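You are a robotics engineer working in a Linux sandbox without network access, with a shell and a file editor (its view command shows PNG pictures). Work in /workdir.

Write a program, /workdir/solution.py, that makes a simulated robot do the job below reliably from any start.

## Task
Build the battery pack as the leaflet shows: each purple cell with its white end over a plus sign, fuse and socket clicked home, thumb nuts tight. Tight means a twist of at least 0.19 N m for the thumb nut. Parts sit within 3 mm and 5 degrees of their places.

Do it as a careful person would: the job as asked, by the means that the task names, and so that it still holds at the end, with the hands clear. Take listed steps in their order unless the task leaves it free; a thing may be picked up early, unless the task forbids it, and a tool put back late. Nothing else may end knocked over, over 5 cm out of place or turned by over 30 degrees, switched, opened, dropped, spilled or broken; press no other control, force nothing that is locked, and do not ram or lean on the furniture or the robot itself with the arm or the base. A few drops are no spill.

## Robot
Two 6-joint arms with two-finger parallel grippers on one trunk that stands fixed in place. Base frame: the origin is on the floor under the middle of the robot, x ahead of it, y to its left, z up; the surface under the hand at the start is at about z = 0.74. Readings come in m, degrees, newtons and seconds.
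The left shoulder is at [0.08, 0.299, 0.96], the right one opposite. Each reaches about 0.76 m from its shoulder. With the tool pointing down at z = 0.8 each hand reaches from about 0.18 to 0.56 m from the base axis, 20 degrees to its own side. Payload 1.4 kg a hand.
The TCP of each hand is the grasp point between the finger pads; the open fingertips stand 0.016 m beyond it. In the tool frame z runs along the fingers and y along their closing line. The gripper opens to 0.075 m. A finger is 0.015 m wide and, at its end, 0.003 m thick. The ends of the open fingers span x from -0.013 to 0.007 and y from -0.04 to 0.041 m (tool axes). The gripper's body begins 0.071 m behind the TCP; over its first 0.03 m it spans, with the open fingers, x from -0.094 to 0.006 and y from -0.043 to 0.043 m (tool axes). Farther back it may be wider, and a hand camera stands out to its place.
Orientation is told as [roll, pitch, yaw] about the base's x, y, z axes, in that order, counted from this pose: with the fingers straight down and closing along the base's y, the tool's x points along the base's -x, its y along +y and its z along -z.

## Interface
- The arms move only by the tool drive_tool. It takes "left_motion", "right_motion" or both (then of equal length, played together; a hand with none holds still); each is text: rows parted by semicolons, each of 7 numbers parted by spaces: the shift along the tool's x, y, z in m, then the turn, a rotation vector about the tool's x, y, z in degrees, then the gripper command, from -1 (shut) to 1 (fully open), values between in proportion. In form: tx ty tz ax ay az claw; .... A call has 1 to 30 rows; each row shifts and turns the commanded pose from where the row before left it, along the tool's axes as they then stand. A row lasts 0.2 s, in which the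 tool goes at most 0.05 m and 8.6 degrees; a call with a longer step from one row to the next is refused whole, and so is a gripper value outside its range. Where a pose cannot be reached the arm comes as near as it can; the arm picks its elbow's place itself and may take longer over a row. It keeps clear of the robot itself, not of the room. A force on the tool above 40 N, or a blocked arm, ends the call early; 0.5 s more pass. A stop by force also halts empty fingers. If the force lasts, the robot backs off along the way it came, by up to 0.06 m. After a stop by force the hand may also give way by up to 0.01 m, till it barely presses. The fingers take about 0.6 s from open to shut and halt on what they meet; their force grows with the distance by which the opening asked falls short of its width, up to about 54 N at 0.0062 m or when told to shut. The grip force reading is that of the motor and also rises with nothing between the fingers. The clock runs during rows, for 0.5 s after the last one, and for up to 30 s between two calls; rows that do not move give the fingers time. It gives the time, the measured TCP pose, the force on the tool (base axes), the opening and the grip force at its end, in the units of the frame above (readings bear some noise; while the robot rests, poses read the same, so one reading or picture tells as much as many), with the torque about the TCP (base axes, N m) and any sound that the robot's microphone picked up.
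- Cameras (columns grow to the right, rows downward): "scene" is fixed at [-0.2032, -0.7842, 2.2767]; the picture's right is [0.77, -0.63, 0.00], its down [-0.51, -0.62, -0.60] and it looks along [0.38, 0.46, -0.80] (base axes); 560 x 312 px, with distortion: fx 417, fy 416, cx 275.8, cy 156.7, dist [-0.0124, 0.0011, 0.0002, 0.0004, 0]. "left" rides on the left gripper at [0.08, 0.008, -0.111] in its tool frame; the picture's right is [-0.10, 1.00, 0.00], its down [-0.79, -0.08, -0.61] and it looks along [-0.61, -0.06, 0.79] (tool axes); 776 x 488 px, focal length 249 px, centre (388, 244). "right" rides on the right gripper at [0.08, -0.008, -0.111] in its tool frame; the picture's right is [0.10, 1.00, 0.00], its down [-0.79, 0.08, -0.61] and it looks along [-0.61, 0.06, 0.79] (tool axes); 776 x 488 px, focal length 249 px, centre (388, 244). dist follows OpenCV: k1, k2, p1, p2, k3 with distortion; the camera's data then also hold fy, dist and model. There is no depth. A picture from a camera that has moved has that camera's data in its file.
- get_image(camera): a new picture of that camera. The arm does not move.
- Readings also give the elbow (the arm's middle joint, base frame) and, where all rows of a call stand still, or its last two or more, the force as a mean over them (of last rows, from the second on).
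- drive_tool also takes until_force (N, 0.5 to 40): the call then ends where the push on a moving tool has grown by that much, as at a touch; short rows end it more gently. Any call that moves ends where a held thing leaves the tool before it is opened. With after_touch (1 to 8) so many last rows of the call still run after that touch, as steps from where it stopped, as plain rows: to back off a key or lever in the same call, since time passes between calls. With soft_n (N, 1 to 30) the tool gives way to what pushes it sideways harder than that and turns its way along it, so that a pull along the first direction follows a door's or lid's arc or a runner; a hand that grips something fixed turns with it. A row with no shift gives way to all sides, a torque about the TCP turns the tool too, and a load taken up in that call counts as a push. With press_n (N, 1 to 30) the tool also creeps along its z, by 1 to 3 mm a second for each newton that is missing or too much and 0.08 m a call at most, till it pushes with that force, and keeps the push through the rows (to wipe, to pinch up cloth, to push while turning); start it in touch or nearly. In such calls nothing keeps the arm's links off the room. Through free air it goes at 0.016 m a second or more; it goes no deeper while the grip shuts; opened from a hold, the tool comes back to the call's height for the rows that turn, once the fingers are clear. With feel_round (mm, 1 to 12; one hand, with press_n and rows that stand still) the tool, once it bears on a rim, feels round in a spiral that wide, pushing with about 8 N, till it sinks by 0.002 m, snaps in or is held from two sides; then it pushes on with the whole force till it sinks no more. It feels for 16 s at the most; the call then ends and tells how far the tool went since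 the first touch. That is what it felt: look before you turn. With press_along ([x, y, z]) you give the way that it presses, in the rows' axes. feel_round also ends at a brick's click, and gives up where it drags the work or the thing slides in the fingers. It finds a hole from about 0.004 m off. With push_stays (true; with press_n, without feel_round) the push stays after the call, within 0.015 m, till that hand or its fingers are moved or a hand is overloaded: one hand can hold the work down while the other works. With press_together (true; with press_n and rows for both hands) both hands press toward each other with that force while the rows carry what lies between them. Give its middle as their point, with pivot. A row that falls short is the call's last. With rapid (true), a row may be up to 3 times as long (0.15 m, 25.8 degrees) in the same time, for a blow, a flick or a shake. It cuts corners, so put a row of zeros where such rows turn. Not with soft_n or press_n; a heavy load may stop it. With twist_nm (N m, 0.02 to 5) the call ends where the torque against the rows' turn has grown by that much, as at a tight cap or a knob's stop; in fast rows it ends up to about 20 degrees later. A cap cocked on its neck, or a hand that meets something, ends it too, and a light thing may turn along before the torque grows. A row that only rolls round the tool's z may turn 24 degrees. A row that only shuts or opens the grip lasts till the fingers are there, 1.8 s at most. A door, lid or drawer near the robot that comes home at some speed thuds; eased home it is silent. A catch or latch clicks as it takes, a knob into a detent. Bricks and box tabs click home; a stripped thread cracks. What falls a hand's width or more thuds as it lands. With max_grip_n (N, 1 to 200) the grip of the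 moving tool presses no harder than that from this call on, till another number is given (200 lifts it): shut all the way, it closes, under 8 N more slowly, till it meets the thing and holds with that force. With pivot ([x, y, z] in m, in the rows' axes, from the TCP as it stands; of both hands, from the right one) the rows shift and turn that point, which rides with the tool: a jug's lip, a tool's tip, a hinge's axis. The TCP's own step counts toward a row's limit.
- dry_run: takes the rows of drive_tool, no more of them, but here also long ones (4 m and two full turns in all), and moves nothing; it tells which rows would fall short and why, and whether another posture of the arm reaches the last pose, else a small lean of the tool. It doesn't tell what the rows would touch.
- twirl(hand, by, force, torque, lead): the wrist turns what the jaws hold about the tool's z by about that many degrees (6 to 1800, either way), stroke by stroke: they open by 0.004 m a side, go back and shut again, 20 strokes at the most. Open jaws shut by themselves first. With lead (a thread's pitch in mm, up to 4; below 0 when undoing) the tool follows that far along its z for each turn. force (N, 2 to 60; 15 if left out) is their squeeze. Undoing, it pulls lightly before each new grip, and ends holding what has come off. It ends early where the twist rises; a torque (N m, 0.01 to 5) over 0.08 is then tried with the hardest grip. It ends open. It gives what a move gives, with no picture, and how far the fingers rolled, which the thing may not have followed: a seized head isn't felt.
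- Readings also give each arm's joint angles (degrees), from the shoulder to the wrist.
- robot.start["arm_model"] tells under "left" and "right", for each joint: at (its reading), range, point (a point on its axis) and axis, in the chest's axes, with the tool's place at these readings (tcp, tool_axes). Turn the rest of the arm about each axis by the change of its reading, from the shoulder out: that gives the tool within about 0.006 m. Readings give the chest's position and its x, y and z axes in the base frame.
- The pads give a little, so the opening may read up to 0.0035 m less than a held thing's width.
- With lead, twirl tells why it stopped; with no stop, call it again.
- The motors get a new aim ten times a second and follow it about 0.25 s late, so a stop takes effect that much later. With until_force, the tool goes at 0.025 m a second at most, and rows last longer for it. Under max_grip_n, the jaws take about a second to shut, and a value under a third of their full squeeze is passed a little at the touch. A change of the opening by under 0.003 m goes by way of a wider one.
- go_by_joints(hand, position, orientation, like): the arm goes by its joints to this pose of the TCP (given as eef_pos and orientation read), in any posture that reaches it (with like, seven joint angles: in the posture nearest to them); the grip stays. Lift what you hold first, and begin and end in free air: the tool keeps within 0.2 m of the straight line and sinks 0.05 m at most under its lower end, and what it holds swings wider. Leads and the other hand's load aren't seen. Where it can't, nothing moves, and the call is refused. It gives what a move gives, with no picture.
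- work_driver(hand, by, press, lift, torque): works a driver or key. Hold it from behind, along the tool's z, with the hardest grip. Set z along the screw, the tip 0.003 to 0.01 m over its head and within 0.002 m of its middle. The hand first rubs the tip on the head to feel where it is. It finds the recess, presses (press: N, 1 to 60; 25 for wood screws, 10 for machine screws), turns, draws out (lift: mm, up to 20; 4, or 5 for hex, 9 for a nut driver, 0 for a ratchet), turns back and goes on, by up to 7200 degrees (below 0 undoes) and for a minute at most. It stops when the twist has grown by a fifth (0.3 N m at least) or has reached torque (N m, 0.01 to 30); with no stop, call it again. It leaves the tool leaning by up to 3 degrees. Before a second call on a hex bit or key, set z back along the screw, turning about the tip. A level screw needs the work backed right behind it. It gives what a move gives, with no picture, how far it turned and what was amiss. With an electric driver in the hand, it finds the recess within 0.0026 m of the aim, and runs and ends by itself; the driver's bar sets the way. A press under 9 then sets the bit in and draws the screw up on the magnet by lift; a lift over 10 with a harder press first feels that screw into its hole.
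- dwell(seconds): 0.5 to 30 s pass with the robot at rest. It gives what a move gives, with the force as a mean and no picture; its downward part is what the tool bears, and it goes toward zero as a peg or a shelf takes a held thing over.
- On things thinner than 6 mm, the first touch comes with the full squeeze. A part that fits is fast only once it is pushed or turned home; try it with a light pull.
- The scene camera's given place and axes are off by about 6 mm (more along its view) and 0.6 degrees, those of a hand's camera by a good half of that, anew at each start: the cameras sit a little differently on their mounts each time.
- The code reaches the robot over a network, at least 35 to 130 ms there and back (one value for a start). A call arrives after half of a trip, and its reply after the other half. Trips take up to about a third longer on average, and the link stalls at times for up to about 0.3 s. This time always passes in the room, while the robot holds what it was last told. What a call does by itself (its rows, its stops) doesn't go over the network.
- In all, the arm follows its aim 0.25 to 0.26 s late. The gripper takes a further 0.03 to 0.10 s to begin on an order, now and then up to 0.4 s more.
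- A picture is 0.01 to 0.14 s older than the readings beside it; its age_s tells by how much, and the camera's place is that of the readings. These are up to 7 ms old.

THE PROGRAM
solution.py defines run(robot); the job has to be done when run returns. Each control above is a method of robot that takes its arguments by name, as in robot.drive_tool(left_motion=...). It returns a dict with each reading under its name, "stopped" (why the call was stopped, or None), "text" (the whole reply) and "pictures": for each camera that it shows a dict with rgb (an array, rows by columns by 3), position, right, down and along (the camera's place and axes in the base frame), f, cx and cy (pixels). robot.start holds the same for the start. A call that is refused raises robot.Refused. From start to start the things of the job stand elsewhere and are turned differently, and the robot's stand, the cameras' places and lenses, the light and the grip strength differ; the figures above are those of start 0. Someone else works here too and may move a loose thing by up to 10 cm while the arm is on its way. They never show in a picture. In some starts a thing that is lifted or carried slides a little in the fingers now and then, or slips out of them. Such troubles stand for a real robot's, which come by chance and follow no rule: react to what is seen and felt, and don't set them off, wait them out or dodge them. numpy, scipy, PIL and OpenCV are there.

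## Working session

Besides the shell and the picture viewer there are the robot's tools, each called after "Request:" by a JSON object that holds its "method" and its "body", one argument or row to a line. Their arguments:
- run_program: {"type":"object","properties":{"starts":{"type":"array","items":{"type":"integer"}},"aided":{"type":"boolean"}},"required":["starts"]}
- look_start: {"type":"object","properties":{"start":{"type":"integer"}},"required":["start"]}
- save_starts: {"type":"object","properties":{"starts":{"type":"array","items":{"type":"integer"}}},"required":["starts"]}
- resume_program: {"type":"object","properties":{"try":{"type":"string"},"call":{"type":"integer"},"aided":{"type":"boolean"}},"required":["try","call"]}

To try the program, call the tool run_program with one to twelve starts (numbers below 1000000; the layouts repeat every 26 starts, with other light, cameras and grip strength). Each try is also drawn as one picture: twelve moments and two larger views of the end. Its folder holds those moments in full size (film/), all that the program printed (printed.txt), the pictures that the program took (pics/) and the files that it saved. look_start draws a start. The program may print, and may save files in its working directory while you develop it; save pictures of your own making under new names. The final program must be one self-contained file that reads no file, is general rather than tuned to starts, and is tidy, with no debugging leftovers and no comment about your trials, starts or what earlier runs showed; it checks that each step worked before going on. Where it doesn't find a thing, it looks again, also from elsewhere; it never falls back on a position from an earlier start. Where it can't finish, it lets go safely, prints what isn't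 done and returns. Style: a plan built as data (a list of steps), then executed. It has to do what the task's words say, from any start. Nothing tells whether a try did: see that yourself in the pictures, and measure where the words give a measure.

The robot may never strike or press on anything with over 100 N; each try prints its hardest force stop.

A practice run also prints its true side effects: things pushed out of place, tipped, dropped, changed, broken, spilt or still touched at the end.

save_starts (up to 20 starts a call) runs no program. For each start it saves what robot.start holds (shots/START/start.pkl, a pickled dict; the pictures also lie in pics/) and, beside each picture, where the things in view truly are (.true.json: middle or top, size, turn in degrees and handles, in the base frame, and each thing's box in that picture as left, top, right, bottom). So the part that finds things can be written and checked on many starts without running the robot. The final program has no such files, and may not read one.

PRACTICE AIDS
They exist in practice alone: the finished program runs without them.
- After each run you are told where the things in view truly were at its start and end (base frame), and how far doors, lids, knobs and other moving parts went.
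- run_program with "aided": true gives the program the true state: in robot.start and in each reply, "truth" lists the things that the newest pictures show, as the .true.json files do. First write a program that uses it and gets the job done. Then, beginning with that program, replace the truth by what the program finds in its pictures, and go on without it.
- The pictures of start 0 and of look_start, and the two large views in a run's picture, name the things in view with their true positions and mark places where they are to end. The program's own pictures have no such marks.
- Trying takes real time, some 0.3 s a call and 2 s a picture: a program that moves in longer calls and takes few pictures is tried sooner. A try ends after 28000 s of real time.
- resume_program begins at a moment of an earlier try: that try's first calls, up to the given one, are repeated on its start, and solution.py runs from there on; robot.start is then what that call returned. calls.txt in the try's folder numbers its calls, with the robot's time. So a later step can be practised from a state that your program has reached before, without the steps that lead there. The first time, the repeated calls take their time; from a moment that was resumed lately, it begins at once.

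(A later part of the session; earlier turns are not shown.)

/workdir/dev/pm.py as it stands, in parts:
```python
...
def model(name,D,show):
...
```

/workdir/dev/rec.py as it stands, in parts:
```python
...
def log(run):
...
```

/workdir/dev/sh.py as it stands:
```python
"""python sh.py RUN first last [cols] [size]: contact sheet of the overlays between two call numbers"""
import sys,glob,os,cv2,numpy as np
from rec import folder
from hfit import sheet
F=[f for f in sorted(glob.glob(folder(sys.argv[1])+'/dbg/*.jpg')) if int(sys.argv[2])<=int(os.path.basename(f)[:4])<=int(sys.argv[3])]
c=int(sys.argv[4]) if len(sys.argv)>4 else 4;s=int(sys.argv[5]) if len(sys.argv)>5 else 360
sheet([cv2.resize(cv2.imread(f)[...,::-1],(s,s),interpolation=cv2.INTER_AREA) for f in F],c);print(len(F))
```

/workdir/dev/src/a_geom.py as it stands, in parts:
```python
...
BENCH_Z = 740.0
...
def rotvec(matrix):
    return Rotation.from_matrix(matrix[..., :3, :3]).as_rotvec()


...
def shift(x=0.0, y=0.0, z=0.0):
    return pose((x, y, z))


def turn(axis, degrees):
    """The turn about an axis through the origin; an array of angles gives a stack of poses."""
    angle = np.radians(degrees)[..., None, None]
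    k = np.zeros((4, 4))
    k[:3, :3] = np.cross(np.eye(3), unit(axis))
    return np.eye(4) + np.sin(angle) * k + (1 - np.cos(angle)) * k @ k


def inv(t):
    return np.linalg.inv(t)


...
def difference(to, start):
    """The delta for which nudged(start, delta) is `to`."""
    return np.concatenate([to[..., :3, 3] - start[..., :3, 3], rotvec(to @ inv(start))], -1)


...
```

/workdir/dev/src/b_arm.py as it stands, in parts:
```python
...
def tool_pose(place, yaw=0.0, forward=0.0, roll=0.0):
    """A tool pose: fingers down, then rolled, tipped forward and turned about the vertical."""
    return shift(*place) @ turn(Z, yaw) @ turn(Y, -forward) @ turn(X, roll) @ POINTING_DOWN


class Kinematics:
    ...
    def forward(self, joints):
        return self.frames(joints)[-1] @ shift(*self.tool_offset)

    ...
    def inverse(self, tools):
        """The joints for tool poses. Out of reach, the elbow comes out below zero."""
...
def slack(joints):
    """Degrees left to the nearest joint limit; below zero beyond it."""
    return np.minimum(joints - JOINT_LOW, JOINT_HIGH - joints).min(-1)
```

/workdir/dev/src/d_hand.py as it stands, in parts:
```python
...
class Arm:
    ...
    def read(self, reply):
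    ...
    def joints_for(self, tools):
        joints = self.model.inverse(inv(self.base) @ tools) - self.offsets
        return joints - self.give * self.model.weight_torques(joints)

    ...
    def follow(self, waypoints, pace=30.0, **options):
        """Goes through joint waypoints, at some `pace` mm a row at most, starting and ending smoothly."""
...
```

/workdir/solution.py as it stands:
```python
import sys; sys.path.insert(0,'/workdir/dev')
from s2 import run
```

```bash
cd /workdir/runs; cat 018_start1/log.txt | cut -c1-260; echo; echo ------; cat 018_start7/log.txt | cut -c1-240
```

```text
86 H [569.8 -41.4   2. ] -1.17 [(19, 1.12, 0.8), (19, 1.04, 0.74)]
86 found 24 hou0.00 mat0.68 tra0.54 bar0.67 lid0.64 fus0.87 cel0.85 cel0.84 soc0.84 nut0.83 nut0.83 cel0.81 cel0.80 nut0.79 cel0.78 cel0.74 boa0.71 cel0.70 nut0.70 cel0.69 blu0.69 red0.68 rac0.00 rac0.00
86 ===== blue plate t 118 cpu 36
92   inspect blue plate 0.69 -> 0.93 [-2.2  1.2  0.5  0.2  0.6  0. ]
92 TROUBLE no grasp takes the blue plate to its place
92 TROUBLE no grasp takes the blue plate to its place
92 TROUBLE no grasp takes the blue plate to its place
92 TROUBLE no grasp takes the blue plate to its place
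92 TROUBLE no grasp takes the blue plate to its place
92 ===== red plate t 133 cpu 39
98   inspect red plate 0.68 -> 0.84 [-1.2 -0.2  0.8 -0.3 -0.7 -0.2]
98 TROUBLE no grasp takes the red plate to its place
98 TROUBLE no grasp takes the red plate to its place
98 TROUBLE no grasp takes the red plate to its place
98 TROUBLE no grasp takes the red plate to its place
98 TROUBLE no grasp takes the red plate to its place
98 ===== cell 1 t 146 cpu 45
105   inspect cell 0.70 -> 0.68 [-3.1 -0.9  2.2 -0.   0.   0.3]
105 TROUBLE no grasp takes the cell to its place
111   inspect cell 0.68 -> 0.66 [ 1.1 -2.5 -1.   0.  -0.  -0.2]
111 TROUBLE no grasp takes the cell to its place
117   inspect cell 0.66 -> 0.70 [ 1.   2.5 -0.5 -0.   0.  -0. ]
117 TROUBLE no grasp takes the cell to its place
123   inspect cell 0.70 -> 0.61 [-1.7 -2.7  0.7  0.  -0.   0. ]
123 TROUBLE no grasp takes the cell to its place
129   inspect cell 0.61 -> 0.68 [ 2.8  3.1 -1.5 -0.   0.  -0. ]
129 TROUBLE no grasp takes the cell to its place
129 ===== cell 8 t 193 cpu 58
129   relay 8.75 direct inf then right 0.52 4.21
129   move left spare w 18.40 open 32.40 costs 0.16 0.27 joints [-14.  46.  79.  57.   0. -20.] checks 10 2 [360.  50.   9.]
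133     hover 0.88 104 [ 0.3  0.7 -0.5 -0.1  2.7 -0.1]
135     settle 1.06 0.57
136     down [-0.4  0.9 -0.   0.4 -0.1  0.2] [-0.7  0.8  1.7]
137     gap 17.20 of 18.40
141     held 0.45 74 [ 0.6 -0.   1.  -0.  -1.1  0.4] gap 17.20
144   move right direct w 18.40 open 32.40 costs 0.25 4.21 joints [ 50.  47.  76.  39. -15. -43.] checks 25 191 
148     hover 0.76 91 [ 0.4  3.9 -0.2 -0.  -0.   0.4]
150     settle 0.11 0.27
151     down [-0.5 -0.2  0.4  0.1 -0.   0.1] [ 1.1 -0.5  1.3]
152     gap 16.90 of 18.40
156     housing 0.74 700 1 err [ 0.1 -2.9  0.4 -0.  -0.  -0.2]
156     held 0.70 68 [-1.4  0.  -2.   0.1 -3.8  0.2] gap 16.90
156   line-up 8.14 3.68 release [0.1 4.  8.5] 21.00
158     settle 3.84 0.60
160     settle 1.35 1.07
162     settle 0.63 0.63
163     housing 0.77 700 1 err [-0.  -2.  -0.2  0.3  0.  -0.1]
163     held 0.72 67 [-0.1 -0.1 -0.3  0.  -0.7  0.1] gap 16.90
163   line-up 1.83 0.75 release [0.1 4.  8.5] 21.00
165     settle 0.32 0.14
166     housing 0.76 700 1 err [ 0.2 -2.1  0.   0.3  0.  -0.1]
166     held 0.72 68 [-0.3 -0.  -0.4  0.  -1.2  0.1] gap 16.90
166 TROUBLE the cell can't be set down as it is held
166 Traceback (most recent call last):
  File "/workdir/dev/s2.py", line 27, in run
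    w.insert(seat);w.check_seat(m.arm,seat,th);break
    ~~~~~~~~^^^^^^
  File "/workdir/dev/src/k_handle.py", line 242, in insert
    release, opening = self.line_up(seat)
                       ~~~~~~~~~~~~^^^^^^
  File "/workdir/dev/src/k_handle.py", line 231, in line_up
    release, opening = self.choose_release(poses, costs + np.minimum(apart, 1) + apart / 10)
                       ~~~~~~~~~~~~~~~~~~~^^^^^^^^^^^^^^^^^^^^^^^^^^^^^^^^^^^^^^^^^^^^^^^^^^
  File "/workdir/dev/src/k_handle.py", line 187, in choose_release
    raise Trouble("the %s can't be set down as it is held" % load.thing.kind.name)
g_scene.Trouble: the cell can't be set down as it is held

166 ===== end t 243 cpu 67

------
86 H [ 461.1 -140.9    2. ] -1.06 [(18, 1.16, 0.77), (19, 0.99, 0.74)]
86 found 24 hou0.00 mat0.69 tra0.54 lid0.73 bar0.57 nut0.89 cel0.89 fus0.87 cel0.84 nut0.83 cel0.82 cel0.82 nut0.82 cel0.80 cel0.80 cel0.79 soc0.77 red0.74 cel0.72 nut0.72 blu0.68 boa0.68 rac0.00 rac0.00
86 ===== blue plate t 118 cpu 34
92   inspect blue plate 0.68 -> 0.63 [-1.4  1.2  1.1 -0.   0.   0.2]
92   move left direct w 5.20 open 19.20 costs 0.44 1.41 joints [-7. 61. 44. 77. 30. 92.] checks 2 2 
95     hover 0.57 209 [ 1.3  0.6 -0.2 -0.  -0.  -0.1]
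97     settle 0.74 0.28
98     down [-1.   0.  -1.8  0.1  0.2 -0.3] [ 0.  -0.3  0.8]
99     gap 4.50 of 5.20
103     housing 0.71 582 1 err [-0.9  0.1 -0.6 -0.2  0.1  0.1]
103     held 0.53 146 [ 1.3  0.2  0.2 -0.3  0.1  0.1] gap 3.90
103   line-up 3.36 1.41 release [-0.8  0.   4.1] 13.20
105     settle 1.24 2.01
107     settle 1.11 1.86
109     settle 1.91 4.12
111     settle 1.18 1.79
112     housing 0.68 638 1 err [-1.3 -0.3 -0.8 -0.1  0.1 -0. ]
112     held 0.44 155 [ 7.9  0.6 -6.  -0.8  4.2  1.2] gap 3.90
112   line-up 11.55 9.56 release [-0.8  0.   7.1] 13.20
114     settle 3.96 7.01
116     settle 1.23 1.99
118     settle 1.26 3.92
120     settle 2.46 2.46
121     housing 0.70 687 1 err [-1.5 -0.7 -0.5 -0.2  0.2 -0.1]
121     held 0.45 138 [-8.1  0.   6.7  0.  -4.  -1.3] gap 3.90
121   line-up 14.09 7.69 release [-0.8  0.   4.1] 13.20
123     settle 3.50 3.05
125     settle 1.16 1.15
127     settle 0.25 2.76
129     settle 2.29 4.19
130     housing 0.66 604 1 err [-1.5 -0.6 -0.6 -0.2  0.1 -0.1]
130     held 0.45 139 [ 0.4  0.1 -0.5 -0.5  0.1  0.5] gap 3.90
130   line-up 2.66 4.54 release [-0.8  0.   4.1] 13.20
131     down [ 2.2 -5.4 16.3 -1.6 -0.8 -0.4] [-6.7  5.  18.2]
132     housing 0.70 564 1 err [-1.6  0.4 -4.3  0.2  0.4 -0. ]
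132     held 0.49 146 [-0.3 -0.8  0.5  1.2  0.1 -0.3] gap 3.90
132   inserted [ 1.6 -7.8 20.8 -1.8  0.  -0.8]
136     housing 0.70 581 1 err [-0.9 -0.9  0.3 -0.2  0.1 -0.1]
136     held 0.41 145 [ 0.8  1.  -1.1 -2.5  0.3  1.5] gap 3.90
136   line-up 2.47 0.83 release [-0.8  0.   4.1] 13.20
138     settle 3.54 7.65
140     settle 1.52 0.74
142     settle 0.73 0.29
143     housing 0.67 561 1 err [ 0.4  0.4  1.1 -0.4  0.   0.1]
143     held 0.55 144 [-0.9 -0.8  1.   1.9 -0.4 -1.4] gap 3.90
143   line-up 3.46 1.55 release [-0.8  0.   4.1] 13.20
145     settle 3.33 2.98
147     settle 1.37 2.46
149     settle 0.71 1.10
150     housing 0.70 588 1 err [-1.5 -1.4  0.6 -0.3 -0.  -0.2]
150     held 0.49 144 [ 0.1 -0.2  0.3  0.4  0.2 -0. ] gap 3.90
150   line-up 3.02 1.58 release [-0.8  0.   4.1] 13.20
152     settle 0.75 0.63
153     housing 0.70 611 1 err [-1.4 -1.7  0.5 -0.3  0.1 -0.2]
153     held 0.51 136 [-1.7  0.1  0.6 -0.1 -1.2 -0.2] gap 3.90
153   line-up 2.03 1.90 release [-0.8  0.   4.1] 13.20
154     down [ 4.1 -6.6 15.6 -2.5 -1.  -0.6] [-0.4  0.9 14.3]
155     housing 0.66 555 4 err [-2.  -0.2 -3.4  0.2  0.3 -0.1]
155     held 0.43 104 [ 0.6 -0.3  0.6  0.4  0.9 -0. ] gap 3.90
155   inserted [ 4.4 -9.4 20.5 -2.1 -0.9 -0.9]
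159     housing 0.69 587 1 err [ 0.3  0.2 -0.  -0.2  0.1  0.1]
159     held 0.44 146 [-0.4 -0.   0.8  0.   0.2 -0. ] gap 3.90
159   line-up 1.49 0.70 release [-0.8  0.   2.1] 13.20
161     settle 1.91 3.39
163     settle 2.06 4.45
165     settle 1.65 2.78
167     settle 0.38 2.54
168     housing 0.69 580 1 err [-0.9 -0.7 -0.3 -0.3  0.2 -0. ]
168     held 0.39 139 [ 1.5  0.4 -1.5 -0.7  0.6  0.5] gap 3.90
168   line-up 4.07 4.53 release [-0.8  0.   4.1] 13.20
170     settle 2.02 1.10
172     settle 1.05 0.78
174     settle 0.89 0.40
176     settle 0.70 2.56
177     housing 0.69 587 1 err [ 0.2  0.4 -0.4 -0.3  0.2  0.1]
177     held 0.56 145 [-0.  -0.3 -0.2  0.5 -0.3 -0.3] gap 3.90
177   line-up 1.81 2.37 release [-0.8  0.   4.1] 13.20
179     settle 2.80 1.19
181     settle 3.08 1.57
183     settle 2.68 5.54
185     settle 1.91 4.16
186     housing 0.64 599 1 err [-0.6 -0.1 -1.2 -0.1  0.1 -0. ]
186     held 0.47 145 [ 0.7  0.1 -0.6 -0.1  0.4  0.2] gap 3.90
186   line-up 2.92 5.32 release [-0.8  0.   4.1] 13.20
187     down [-0.5  1.3  1.4  0.3 -0.1  0.1] [-0.5  1.3  0.7]
188     housing 0.60 439 1 err [-1.6 -1.4 -0.4 -0.3  0.2 -0.1]
188     held 0.32 80 [-0.3  0.   0.2 -0.1  0.  -0.1] gap 3.90
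188   inserted [ 0.6  2.8  0.3  0.5 -0.2  0.2]
191     housing 0.72 589 1 err [-1.3 -1.9  1.4 -0.4  0.1 -0.1]
191   seat 0.48 107 [0.1 2.9 1.9 0.5 0.4 0.4]
191 ===== red plate t 244 cpu 44
197   inspect red plate 0.74 -> 0.78 [-0.7  1.6  0.9 -0.3 -0.8  0.2]
197   move left direct w 5.20 open 19.20 costs 0.11 0.91 joints [-12.  48.  68.  63.  15.  85.] checks 2 2 
200     hover 0.84 228 [ 0.5 -1.7 -0.   0.3  0.8 -0.2]
202     settle 0.99 0.05
203     down [-0.6 -0.5 -0.8  0.   0.2 -0.1] [-1.4  0.6  0.6]
204     gap 4.70 of 5.20
208     housing 0.77 470 1 err [-0.6 -1.5 -0.8 -0.3  0.2 -0.1]
208     held 0.57 129 [-0.2 -0.1  1.  -0.3  0.   0.1] gap 4.70
208   line-up 3.21 0.55 release [0. 0. 4.] 13.20
210     settle 0.68 0.32
211     housing 0.76 468 1 err [ 0.7 -0.2 -1.2 -0.3  0.2  0.1]
211     held 0.56 129 [-0.3  0.   0.5 -0.1 -0.2 -0. ] gap 4.70
211   line-up 2.40 0.61 release [0. 0. 2.] 13.20
213     settle 0.40 0.48
214     housing 0.74 447 1 err [ 0.8  0.2 -0.4 -0.3  0.3  0.1]
214     held 0.57 124 [-0.3 -0.   0.4 -0.2 -0.2  0. ] gap 4.70
214   line-up 0.81 1.93 release [0. 0. 2.] 13.20
215     down [ 0.2  0.5  2.4  0.2 -0.   0.3] [-0.7  0.2  1.2]
216     housing 0.74 382 1 err [ 0.5 -0.  -0.8 -0.3  0.4  0.2]
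216     held 0.57 86 [ 0.2 -0.  -0.2 -0.2  0.1 -0. ] gap 4.70
216   inserted [ 0.4  0.9  2.8  0.3 -0.4  0.3]
219     housing 0.76 453 1 err [ 0.4 -0.3 -0.2 -0.4  0.2  0. ]
219   seat 0.62 221 [ 0.1  0.1  0.4  0.1 -1.   0.3]
219 ===== cell 1 t 277 cpu 47
219   move right direct w 18.40 open 32.40 costs 0.12 3.98 joints [52. 63. 43. 62. 11. 52.] checks 25 156 
223     hover 0.89 100 [-0.3 -0.6  0.4  0.1  2.5 -0.1]
225     settle 2.39 0.97
227     settle 1.04 0.19
228     down [ 0.  -1.2 -0.1 -0.1 -0.1 -0.1] [-0.8 -0.9  0.4]
229     gap 16.80 of 18.40
233     housing 0.69 700 1 err [-0.2 -0.5 -0.2  0.1  0.2  0.2]
233     held 0.53 74 [-4.5  0.1  4.3  0.  -4.5  0. ] gap 16.80
233   line-up 6.33 5.81 release [-0.1 -4.   8.5] 21.00
235     settle 0.41 1.02
236     housing 0.72 700 1 err [ 1.  -2.   0.   0.1  0.2 -0.1]
236     held 0.45 75 [ 2.   0.  -3.2 -0.   3.  -0. ] gap 16.80
236   line-up 4.54 4.87 release [-0.1 -4.   8.5] 22.80
238     settle 1.48 0.26
240     settle 0.94 0.31
242     settle 1.18 0.22
244     settle 0.59 1.13
245     housing 0.69 700 1 err [ 0.3 -1.1  0.1  0.1  0.2 -0. ]
245     held 0.62 74 [-0.9  0.   1.7 -0.  -2.5 -0.1] gap 16.80
245   line-up 2.66 3.97 release [-0.1 -4.   8.5] 21.00
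247     settle 1.34 0.41
249     settle 1.55 0.57
251     settle 0.58 0.65
252     housing 0.69 700 1 err [ 0.  -0.7 -0.   0.2  0.1  0.1]
252     held 0.49 74 [-0.7 -0.   0.9 -0.  -0.3 -0.2] gap 16.80
252   line-up 1.42 0.43 release [-0.1 -4.   8.5] 21.00
253     down [-0.4  2.3  5.2  1.4  0.3  0. ] [-0.1 -2.2  8.6]
254     housing 0.69 650 1 err [-0.5 -0.7 -1.8 -0.2  0.2  0.1]
254     held 0.44 70 [ 0.8 -0.1 -7.   0.  18.1  0.1] gap 16.80
254   inserted [-2.1  1.6 13.7  2.2 18.1  2.7]
258     housing 0.67 638 1 err [-0.7 -0.2  0.1 -0.1  0.1  0.1]
258     held 0.41 74 [ 0.1 -0.  -0.1  0.   0.1  0.1] gap 16.80
258   line-up 2.29 1.88 release [-0.1 -4.   8.5] 22.80
260     settle 0.94 0.53
262     settle 1.25 0.43
264     settle 0.44 0.08
265     housing 0.66 643 1 err [-0.5 -0.4 -0.1 -0.1  0.1  0. ]
265     held 0.43 75 [ 0. -0.  0. -0. -0. -0.] gap 16.80
265   line-up 0.75 0.17 release [-0.1 -4.   8.5] 21.00
266     down [-0.8 -0.3  2.6 -0.3  0.1  0. ] [-2.8 -0.6  6. ]
267     housing 0.62 483 1 err [-0.4 -0.9 -0.6 -0.1  0.2 -0. ]
267     held 0.34 30 [ 0.4 -0.  -0.   0.  -1.   0. ] gap 16.80
267   inserted [-1.   0.2  3.  -0.2  0.   0.1]
270     housing 0.64 649 1 err [ 0.9 -2.   1.8  0.1  0.1 -0. ]
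270   seat 0.81 39 [ 0.1 -0.6 -1.2 -0.  -0.9  0.7]
270 ===== cell 8 t 337 cpu 53
270   move right direct w 18.40 open 32.40 costs 2.02 4.04 joints [  69.   49.   73.   53.    6. -111.] checks 19 199 
274     hover 0.65 91 [-0.8  0.3  1.3  0.  -0.  -0.5]
276     settle 0.92 1.17
277     down [ 0.3 -0.4  1.4  0.1  0.2  0.1] [ 0.9 -0.8  0.5]
278     gap 16.60 of 18.40
282     housing 0.70 700 1 err [ 0.4 -0.9 -0.6  0.1  0.2 -0.1]
282     held 0.59 58 [ 1.4 -0.1  0.3  0.   1.4 -0.1] gap 16.60
282   line-up 1.27 1.30 release [0.1 4.  8.5] 22.80
284     settle 1.49 0.43
286     settle 1.51 0.62
288     settle 1.32 1.50
290     settle 0.85 0.20
291     housing 0.69 700 1 err [ 0.3 -0.8 -0.7 -0.   0.1  0.1]
291     held 0.64 57 [ 0.  -0.1  0.3  0.   0.7 -0.1] gap 16.60
291   line-up 0.84 0.56 release [0.1 4.  8.5] 22.80
292     down [-1.6 -0.8 -0.7  0.   0.1 -0.2] [-1.4 -0.4  0.9]
293     housing 0.67 700 1 err [-0.2 -0.3 -0.6 -0.  -0.   0.1]
293     held 0.59 43 [-0.1 -0.   0.5 -0.   0.6  0.4] gap 16.60
293   inserted [-1.2 -1.5 -1.2  0.   0.9 -0.7]
296     housing 0.69 700 1 err [-0.4  0.   0.8  0.  -0.3  0.2]
296   seat 0.65 65 [-2.   1.4  3.4  0.1  3.5  0.7]
296 ===== cell 2 t 368 cpu 57
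296   move left direct w 18.40 open 32.40 costs 0.18 3.09 joints [-27.  31. 104.  31.  -6. -26.] checks 5 89 
300     hover 0.87 104 [0.5 0.3 0.6 0.1 2.5 0.2]
302     settle 2.08 0.86
304     settle 1.20 0.09
305     down [-1.  -0.2  0.4 -0.2 -0.1 -0.1] [-0.7  0.   0.7]
306     gap 16.80 of 18.40
310     housing 0.79 679 1 err [ 0.6  2.  -0.9 -0.1  0.   0.1]
310     held 0.65 74 [-0.6 -0.   0.6  0.1 -2.1  0.3] gap 16.80
310   line-up 4.31 2.54 release [-0.1 -4.   8.5] 22.80
312     settle 2.54 6.14
314     settle 1.57 2.07
316     settle 1.56 3.37
318     settle 0.31 0.16
319     housing 0.78 678 1 err [ 0.5  1.5 -0.  -0.3  0.   0. ]
319     held 0.68 76 [-0.3 -0.   0.6 -0.  -0.6 -0. ] gap 16.80
319   line-up 3.25 3.26 release [-0. -2.  8.] 21.00
321     settle 0.60 2.52
323     settle 1.06 0.26
325     settle 0.58 2.51
327     settle 0.44 0.32
328     housing 0.75 700 1 err [ 0.4  2.  -0.9 -0.1  0.1  0.1]
328     held 0.67 76 [-0.4  0.   0.7  0.  -0.5  0.2] gap 16.80
328   line-up 0.81 0.31 release [-0. -2.  8.] 21.00
329     down [-0.2  0.1 -0.2 -0.1 -0.2 -0.4] [-0.6 -1.4  0.4]
330     housing 0.77 599 1 err [ 0.3  1.9 -0.6 -0.2  0.1  0. ]
330     held 0.51 37 [-0.2  0.1  0.1 -0.   0.7  0. ] gap 16.80
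330   inserted [ 0.1  0.1 -0.4 -0.   0.4 -0.4]
333     housing 0.73 700 1 err [ 1.   1.6  1.  -0.2 -0.   0.1]
333   seat 0.67 50 [-0.5 -1.1 -0.6  0.1  2.2  0.3]
333 ===== cell 7 t 408 cpu 60
333   move right direct w 18.40 open 32.40 costs 1.80 3.33 joints [  69.   58.   55.   62.    6. -110.] checks 9 97 
338     hover 0.68 91 [-0.4 -0.6  1.   0.  -0.  -0.6]
340     settle 0.55 0.90
341     down [ 0.5 -0.7 -0.4 -0.1 -0.   0.3] [-0.8 -1.5  1.5]
342     gap 17.00 of 18.40
347     housing 0.70 700 1 err [-0.6 -0.5 -0.8  0.2 -0.2  0.1]
347     held 0.65 65 [-0.1 -0.1  1.5 -0.   2.2  0.2] gap 17.00
347   line-up 4.99 1.44 release [0.1 4.  8.5] 21.00
349     settle 0.48 1.67
351     settle 1.29 0.48
353     settle 0.16 0.47
354     housing 0.67 700 1 err [-0.3 -0.1 -0.9  0.1 -0.1  0.1]
354     held 0.62 66 [-0.  -0.2 -0.3 -0.  -0.8  0.3] gap 17.00
354   line-up 1.01 0.56 release [0.1 4.  8.5] 21.00
356     settle 1.09 0.58
358     settle 1.16 0.91
360     settle 0.95 0.03
362     settle 1.17 0.18
363     housing 0.66 700 1 err [-0.3 -0.7 -0.6  0.2  0.   0.1]
363     held 0.68 66 [ 0.  -0.1  0.1 -0.   0.2  0.1] gap 17.00
363   line-up 1.32 0.30 release [0.1 4.  8.5] 21.00
365     settle 2.53 2.02
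367     settle 0.87 0.51
369     settle 0.14 0.11
370     housing 0.64 700 1 err [ 0.1 -1.3 -0.5  0.1 -0.1 -0. ]
370     held 0.67 66 [-0.1 -0.1  0.3 -0.   0.4  0.2] gap 17.00
370   line-up 0.73 0.82 release [0.1 4.  8.5] 21.00
371     down [-0.7  0.3  0.6  0.3 -0.1  0. ] [-0.4  0.  -0.1]
372     housing 0.65 700 1 err [ 0.1 -1.4 -0.7  0.  -0.1 -0. ]
372     held 0.51 43 [-0.1  0.1 -0.1  0.  -0.4 -0.1] gap 17.00
372   inserted [-0.6  0.6  0.9  0.3 -0.5  0.1]
375     housing 0.64 700 1 err [-0.2 -0.3  1.   0.2 -0.2  0. ]
375   seat 0.66 56 [-0.3  1.1  1.9  0.  -0.1  1. ]
375 ===== cell 3 t 460 cpu 64
375   relay 7.49 direct inf then right 0.35 3.04
375   move left spare w 18.40 open 32.40 costs 0.15 0.46 joints [-20.  29. 108.  29.  -5. -20.] checks 1 2 [255.  10.   9.]
379     hover 0.89 104 [-0.1 -0.4  1.   0.1  2.5 -0.4]
381     settle 0.34 0.22
382     down [ 0.8  0.3  0.3  0.1 -0.1 -0. ] [-0.3  0.   0.4]
383     gap 16.70 of 18.40
387     held 0.66 73 [-1.2 -0.1  1.8 -0.  -2.1 -0.1] gap 16.70
390   move right direct w 18.40 open 32.40 costs 0.00 3.04 joints [ 63.  43.  84.  50.  -1. -34.] checks 17 77 
394     hover 0.75 91 [-0.8  1.9  0.   0.  -0.   0.2]
396     settle 0.24 0.34
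397     down [-0.9  0.2 -0.1 -0.1 -0.1  0.2] [-1.  -0.9  1.6]
398     gap 17.10 of 18.40
402     housing 0.70 700 1 err [ 0.8 -0.4 -1.1  0.  -0.2 -0.1]
402     held 0.69 61 [-0.  -0.  -0.1 -0.   1.6 -0.1] gap 17.10
402   line-up 1.59 3.20 release [-0.1 -4.   8.5] 22.80
404     settle 0.98 2.10
406     settle 0.63 1.74
408     settle 0.53 2.06
410     settle 0.60 0.98
411     housing 0.67 700 1 err [ 0.3  0.6 -0.7  0.  -0.2  0.1]
411     held 0.70 67 [-0.  0.  0.  0.  0.  0.] gap 17.10
411   line-up 0.96 0.59 release [-0.1 -4.   8.5] 22.80
413     settle 0.51 0.14
414     housing 0.65 700 1 err [ 0.2  0.7 -0.2  0.1 -0.2  0.1]
414     held 0.72 67 [-0.   0.   0.1 -0.   0.1 -0. ] gap 17.10
414   line-up 0.55 0.72 release [-0.1 -4.   8.5] 22.80
415     down [ 0.9  0.5  0.8 -0.2 -0.  -0. ] [-0.3 -0.5  0.9]
416     housing 0.68 660 1 err [ 0.1  0.7 -0.3  0.1 -0.1  0.1]
416     held 0.66 46 [-0.  -0.  -0.4 -0.  -0.8 -0.1] gap 17.10
416   inserted [ 1.1  0.4  1.3 -0.2 -0.9  0. ]
419     housing 0.64 700 1 err [ 0.4  0.4  1.3  0.1 -0.3  0. ]
419   seat 0.69 58 [-0.2 -1.1  1.7  0.   2.8 -0.6]
419 ===== cell 6 t 518 cpu 73
419   move right direct w 18.40 open 32.40 costs 0.30 3.43 joints [69. 69. 30. 70. 21. 68.] checks 19 93 
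422     hover 0.83 100 [ 1.7 -1.   2.1  0.  -0.  -0. ]
424     settle 1.04 11.82
426     settle 0.32 11.94
427     down [-0.  -0.  25.4  0.3 -0.1 -0.1] [ 1.3  3.5 -0.4]
428     gap 0.00 of 18.40
428 TROUBLE the cell is not in the fingers
428 Traceback (most recent call last):
  File "/workdir/dev/s2.py", line 25, in run
    m=plan_move(w.scene,w.arms,th,seat);w.take(m)
                                        ~~~~~~^^^
  File "/workdir/dev/src/k_handle.py", line 174, in take
    self.load.check()
    ~~~~~~~~~~~~~~~^^
  File "/workdir/dev/src/k_handle.py", line 39, in check
    raise Trouble("the %s is not in the fingers" % self.thing.kind.name)
g_scene.Trouble: the cell is not in the fingers

428 ===== end t 528 cpu 75
```

```bash
cd /workdir; ls runs/018_start7 runs/018_start7/film | head -60; sed -n 415,430p runs/018_start7/calls.txt | cut -c1-300; cat dev/rec.py
```

```text
runs/018_start7:
calls.txt
ck_191_redplate.pkl
ck_219_cell1.pkl
ck_270_cell8.pkl
ck_296_cell2.pkl
ck_333_cell7.pkl
ck_375_cell3.pkl
ck_419_cell6.pkl
ck_428_end.pkl
ck_86_blueplate.pkl
dbg
film
film.png
log.txt
pics
printed.txt
rec.pkl
solution.py

runs/018_start7/film:
00_0s.png
01_27s.png
02_67s.png
03_96s.png
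04_131s.png
05_190s.png
06_250s.png
07_312s.png
08_388s.png
09_481s.png
10_628s.png
11_763s.png
415 742.5 s drive_tool
416 742.5 s get_image
417 744.0 s drive_tool
418 746.1 s drive_tool
419 746.1 s get_image
420 753.6 s drive_tool
421 755.4 s drive_tool
422 755.5 s get_image
423 757.1 s drive_tool
424 758.2 s drive_tool
425 759.8 s drive_tool
426 761.2 s drive_tool
427 762.3 s drive_tool
428 763.3 s drive_tool
import pickle,numpy as np,cv2,glob,os,time
class Recorder:
    """logs calls and replies (pictures by number) so that a run can be replayed offline"""
    def __init__(s,robot,n0=0):
        s._r=robot;s.start=robot.start;s.Refused=robot.Refused;s.f=open('rec.pkl','wb');s.n=n0;s._dump('start',{},robot.start);s.truth=robot.start.get('truth')
    def _dump(s,name,kw,r):
        r=dict(r)
        if r.get('pictures'): r['pictures']={k:{**p,'rgb':s.n if name!='start' else cv2.imencode('.png',p['rgb'])[1]} for k,p in r['pictures'].items()}
        pickle.dump((name,kw,r),s.f);s.f.flush()
    def __getattr__(s,name):
        def call(**kw):
            r=getattr(s._r,name)(**kw);s.n+=1;s._dump(name,kw,r);s.last=r
            if r.get('truth'): s.truth=r['truth']
            return r
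        return call
def folder(run): return sorted(glob.glob('/workdir/runs/%s*'%run))[0] if not os.path.isdir(run) else run
def log(run):
    L=[];f=open(folder(run)+'/rec.pkl','rb')
    try:
        while 1: L.append(pickle.load(f))
    except (EOFError,pickle.UnpicklingError): pass
    F=sorted(glob.glob(folder(run)+'/pics/*.png'),key=lambda f:int(os.path.basename(f).split('_')[0]));G=[l for l in L if l[0]=='get_image']
    F=[f for f in F if not os.path.basename(f).startswith('000_')];F=F[len(F)-len(G):] if len(F)>len(G)+1 else F
    for l,f in zip(G,F): l[2]['pictures'][l[1]['camera']]['rgb']=f
    for k,p in L[0][2].get('pictures',{}).items():
        if isinstance(p['rgb'],int): p['rgb']=folder(run)+'/pics/000_%s.png'%k
    return L
def fill(run,r):
    r=dict(r)
    if r.get('pictures'): r['pictures']={k:{**p,'rgb':np.ascontiguousarray(cv2.imread(p['rgb'])[...,::-1]) if isinstance(p['rgb'],str) else cv2.imdecode(p['rgb'],1)} for k,p in r['pictures'].items()}
    return r
class End(BaseException): pass
class Replay:
    class Refused(Exception): pass
    def __init__(s,run,stop=None): s.run=run;s.L=log(run);s.start=fill(run,s.L[0][2]);s.n=0;s.stop=stop
    def __getattr__(s,name):
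        def call(**kw):
            k=s.n+1
            if name=='get_image':
                while k<len(s.L) and s.L[k][0]!=name: k+=1
            elif k<len(s.L) and s.L[k][0]=='get_image': return s.last
            if k>=len(s.L) or (s.stop and k>s.stop): raise End()
            s.n=k;r=fill(s.run,s.L[k][2])
            if name!='get_image': s.last=r
            return r
        return call
```

View /workdir/start0/pics/000_scene.png

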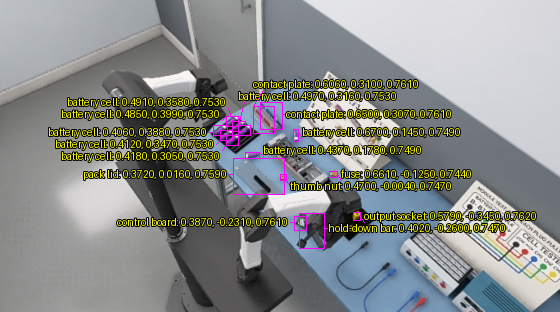

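View /workdir/runs/018_start7/film.png

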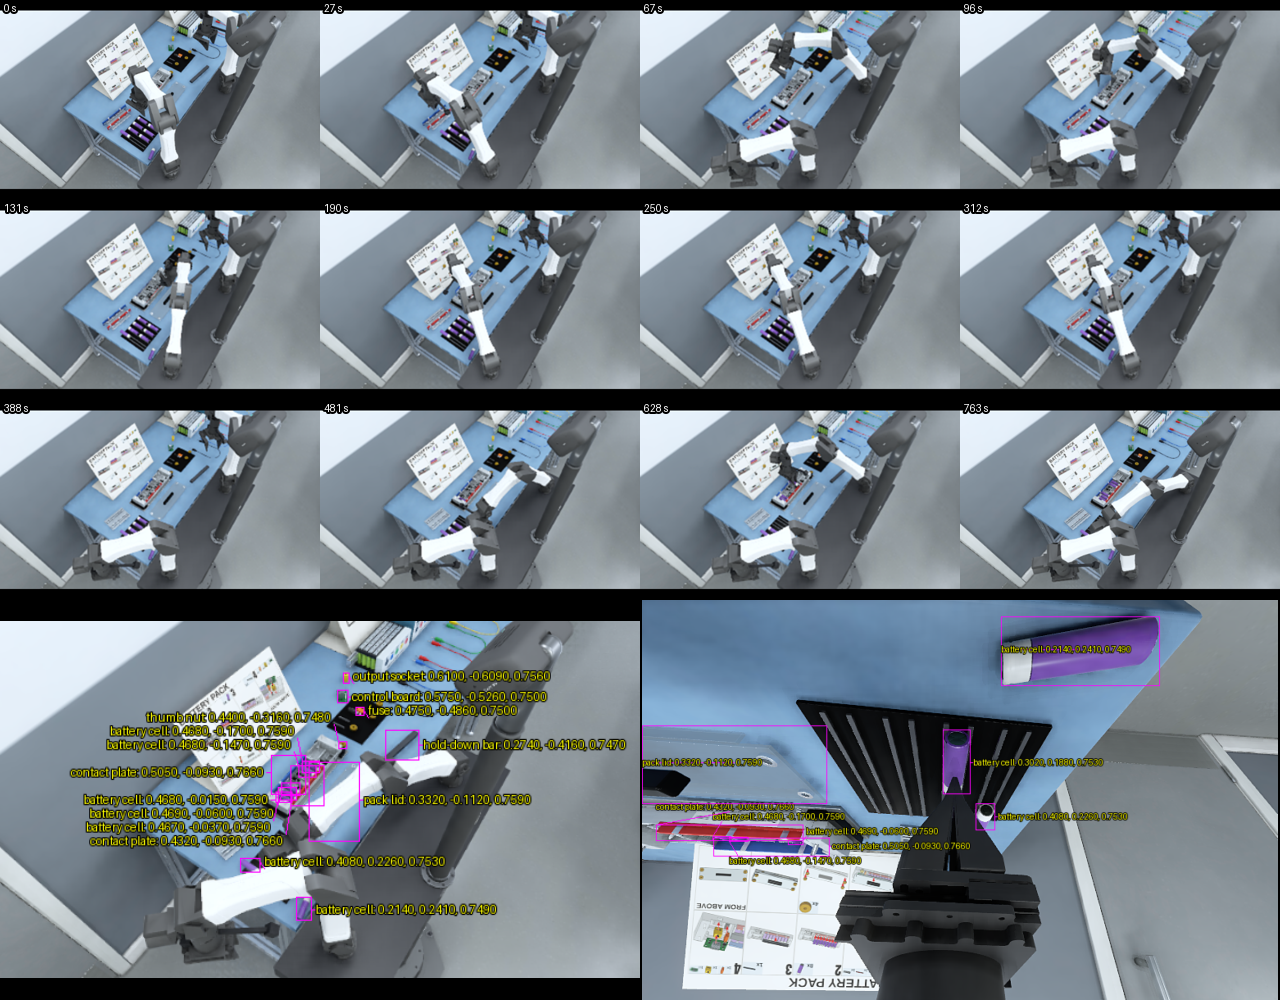

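```bash
cd /workdir/dev; export OMP_NUM_THREADS=1 OPENBLAS_NUM_THREADS=1; python sh.py 018_start7 95 232 5 320
```

```text
27
```

```bash
cd /workdir/dev; export OMP_NUM_THREADS=1 OPENBLAS_NUM_THREADS=1; python - <<'E'
import rec
L=rec.log('018_start7')
for k in (421,424,426,427):
    print(k,L[k][0],{a:(b if len(str(b))<60 else '...') for a,b in L[k][1].items()});print(L[k][2]['text'][:1500]);print()
import collections,re
C=collections.Counter()
for run in ('018_start7','018_start1'):
  for n,kw,r in rec.log(run)[1:]:
    for l in r.get('text','').split('\n'):
        if not l.startswith(('left_','right_','chest','clock')): C[re.sub(r'[-\d.]+','N',l)[:200]]+=1
for k,v in C.most_common(): print(v,k)
E
```

```text
421 drive_tool {'right_motion': '...'}
clock: 755.4
left_eef_pos: [0.2301, 0.4689, 0.9667]
left_orientation: [0.7, -0.4, 41.8]
left_wrist_force: [0.2, 0.1, 0.0]
left_moment: [0.01, -0.03, 0.0]
left_finger_gap: 0.0266
left_finger_force: 0.1
left_joint angles: [-43.9, 2.2, 0.0, 105.3, 72.1, 90.7, -2.1]
left_elbow: [0.0828, 0.3217, 1.2241]
right_eef_pos: [0.2759, 0.2012, 0.7964]
right_orientation: [2.3, -22.4, -1.0]
right_wrist_force: [1.0, 1.8, -0.3]
right_moment: [-0.02, 0.02, -0.01]
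right_finger_gap: 0.032
right_finger_force: 0.0
right_joint angles: [68.7, 68.9, 0.0, 38.4, 62.3, 110.1, 67.4]
right_elbow: [0.1597, -0.054, 1.0569]
right joints allow a turn about the tool's z of: [50.0, 0.0]
chest position: [0.0, 0.0001, 0.9601]
chest axes: [[1.0, 0.0, 0.0], [0.0, 1.0, 0.0], [0.0, 0.0, 1.0]]

424 drive_tool {'right_motion': '...', 'until_force': 22.0}
clock: 758.2
left_eef_pos: [0.2301, 0.4689, 0.9667]
left_orientation: [0.7, -0.4, 41.8]
left_wrist_force: [-0.2, 0.5, -0.3]
left_moment: [-0.03, 0.0, 0.01]
left_finger_gap: 0.0266
left_finger_force: 0.0
left_joint angles: [-43.9, 2.2, 0.0, 105.3, 72.1, 90.7, -2.1]
left_elbow: [0.0828, 0.3217, 1.2241]
right_eef_pos: [0.2792, 0.2026, 0.7983]
right_orientation: [3.5, -23.1, -2.0]
right_wrist_force: [0.6, 2.8, 0.6]
right_moment: [-0.04, 0.06, 0.04]
right_finger_gap: 0.032
right_finger_force: 0.1
right_joint angles: [68.5, 67.5, 0.0, 40.9, 60.0, 110.5, 67.7]
right_elbow: [0.1561, -0.0542, 1.0601]
right hand out of reach, approached as far as the arm can: row 3 (row 3: the arm would meet the robot's body; short by 0.004 m and 0.0 degrees)
right joints allow a turn about the tool's z of: [50.0, 0.0]
chest position: [0.0, 0.0001, 0.9601]
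chest axes: [[1.0, 0.0, 0.0], [0.0, 1.0, 0.0], [0.0, 0.0, 1.0]]

426 drive_tool {'right_motion': '...', 'until_force': 22.0}
clock: 761.2
left_eef_pos: [0.2301, 0.4689, 0.9667]
left_orientation: [0.7, -0.4, 41.8]
left_wrist_force: [0.7, 0.1, -0.8]
left_moment: [-0.02, 0.0, -0.05]
left_finger_gap: 0.0266
left_finger_force: 0.0
left_joint angles: [-43.9, 2.2, 0.0, 105.3, 72.1, 90.7, -2.1]
left_elbow: [0.0828, 0.3217, 1.2241]
right_eef_pos: [0.2796, 0.2019, 0.7984]
right_orientation: [3.5, -23.2, -2.0]
right_wrist_force: [2.1, 2.4, 1.0]
right_moment: [-0.04, 0.03, 0.0]
right_finger_gap: 0.032
right_finger_force: 0.1
right_joint angles: [68.5, 67.2, 0.0, 41.4, 59.8, 110.5, 67.7]
right_elbow: [0.1559, -0.0535, 1.0617]
right hand out of reach, approached as far as the arm can: row 4 (row 4: the arm would meet the robot's body; short by 0.005 m and 0.0 degrees)
right joints allow a turn about the tool's z of: [50.0, 0.0]
chest position: [0.0, 0.0001, 0.9601]
chest axes: [[1.0, 0.0, 0.0], [0.0, 1.0, 0.0], [0.0, 0.0, 1.0]]

427 drive_tool {'right_motion': '...', 'until_force': 22.0}
clock: 762.3
left_eef_pos: [0.2301, 0.4689, 0.9667]
left_orientation: [0.7, -0.4, 41.8]
left_wrist_force: [0.0, 0.4, 0.2]
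left_moment: [0.02, -0.03, -0.03]
left_finger_gap: 0.0266
left_finger_force: 0.1
left_joint angles: [-43.9, 2.2, 0.0, 105.3, 72.1, 90.7, -2.1]
left_elbow: [0.0828, 0.3217, 1.2241]
right_eef_pos: [0.2795, 0.2017, 0.798]
right_orientation: [3.5, -23.2, -2.0]
right_wrist_force: [1.3, 3.5, -0.4]
right_moment: [0.0, 0.0, 0.0]
right_finger_gap: 0.032
right_finger_force: 0.0
right_joint angles: [68.5, 67.2, 0.0, 41.6, 59.6, 110.5, 67.7]
right_elbow: [0.1559, -0.0535, 1.0617]
right hand out of reach, approached as far as the arm can: row 3 (row 3: the arm would meet the robot's body; short by 0.006 m and 0.0 degrees)
right joints allow a turn about the tool's z of: [50.0, 0.0]
chest position: [0.0, 0.0001, 0.9601]
chest axes: [[1.0, 0.0, 0.0], [0.0, 1.0, 0.0], [0.0, 0.0, 1.0]]

213 left joints allow a turn about the tool's z of: [N, N]
204 right joints allow a turn about the tool's z of: [N, N]
177 taken
3 right hand out of reach, approached as far as the arm can: row N (row N: the arm would meet the robot's body; short by N m and N degrees)
```

View /workdir/v/a.png

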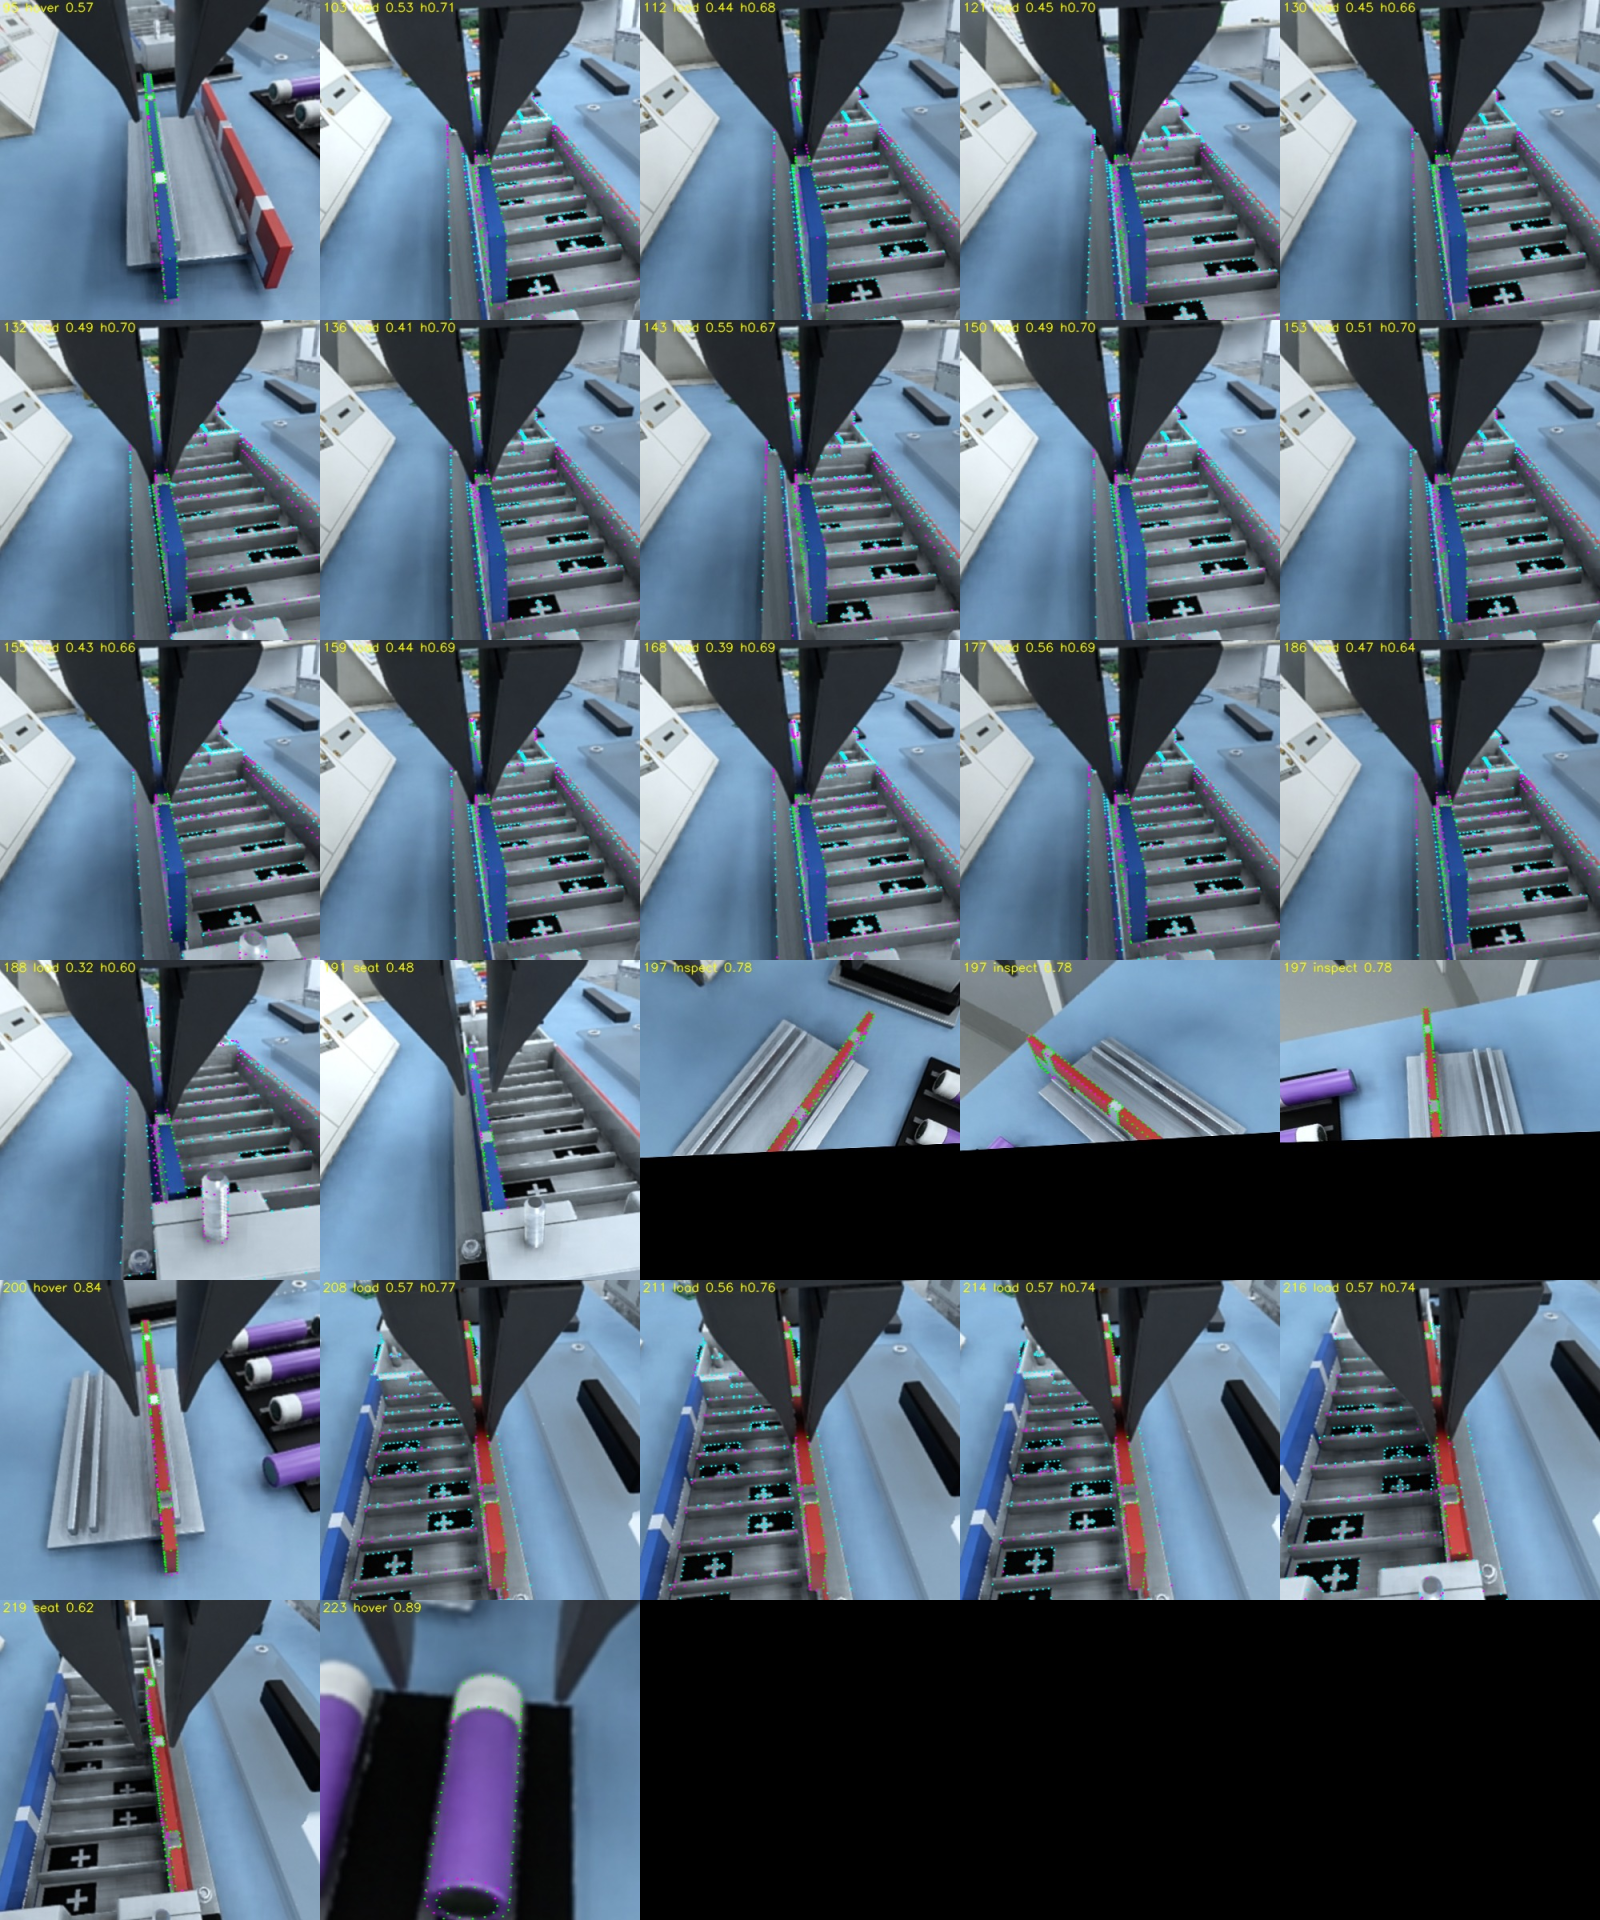

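```bash
cd /workdir/dev; cat > x1.py <<'E'
from wrap import *
from k_handle import *
from scipy.spatial.transform import Rotation
def run(robot):
    a=Arm(robot,'right');f=open('out.txt','w')
    def P(*x): print(*x,file=f,flush=True)
    def rows(js):
        T=a.model.forward(np.vstack([a.aim,js]));return "; ".join(" ".join(f"{v:.6f}" for v in (*s[:3,3]/1000,*np.degrees(rotvec(s)),1)) for s in inv(T[:-1])@T[1:])
    l=Arm(robot,'left');l.follow(l.joints_for(tool_pose((230,470,230),40)))
    for sw in (50,56,60,63,66,70,75):
        for r in (250,330,410,490,570,650):
            for yaw in (0,-90,90):
                fw=max(0,(r-450)/3.8);p=a.model.foot[:2]+r*np.array([np.cos(np.radians(sw)),np.sin(np.radians(sw))])
                j=a.model.inverse(np.array([shift(*p,z)@turn(Z,sw)@turn(Y,-fw)@turn(Z,yaw)@POINTING_DOWN for z in (150,60,15)]))
                if slack(j).min()<0: continue
                if yaw and sw not in(56,63): continue
                t=robot.dry_run(right_motion=rows(j))['text']
                P(sw,r,yaw,p.round(),j[-1].round(),t.replace('\n',' | ')[:260])
    def gbj(T):
        e=Rotation.from_matrix((T@inv(POINTING_DOWN))[:3,:3]).as_euler('xyz',degrees=True)
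        r=robot.go_by_joints(hand='right',position=list((T[:3,3]+BENCH_Z*Z)/1000),orientation=list(e));a.read(r);a.aim=a.model.inverse(T);P(r['text'])
    A=tool_pose((450,-100,200),10,15);B=tool_pose((300,-500,200),-10,0)
    for k in range(2):
        a.follow(a.model.inverse(A));P('A',difference(a.model.forward(a.joints),A)*[1,1,1,57,57,57])
        a.follow(a.model.inverse(B));P('B',difference(a.model.forward(a.joints),B)*[1,1,1,57,57,57])
    for k in range(3):
        T=a.model.forward(a.joints);gbj(T);P('g',difference(a.model.forward(a.joints),T)*[1,1,1,57,57,57])
        a.follow(a.model.inverse(A));P('A',difference(a.model.forward(a.joints),A)*[1,1,1,57,57,57])
        a.follow(a.model.inverse(B));P('B',difference(a.model.forward(a.joints),B)*[1,1,1,57,57,57])
E
printf "import sys; sys.path.insert(0,'/workdir/dev')\nfrom x1 import run\n" > ../solution.py
```

```text
(no output)
```

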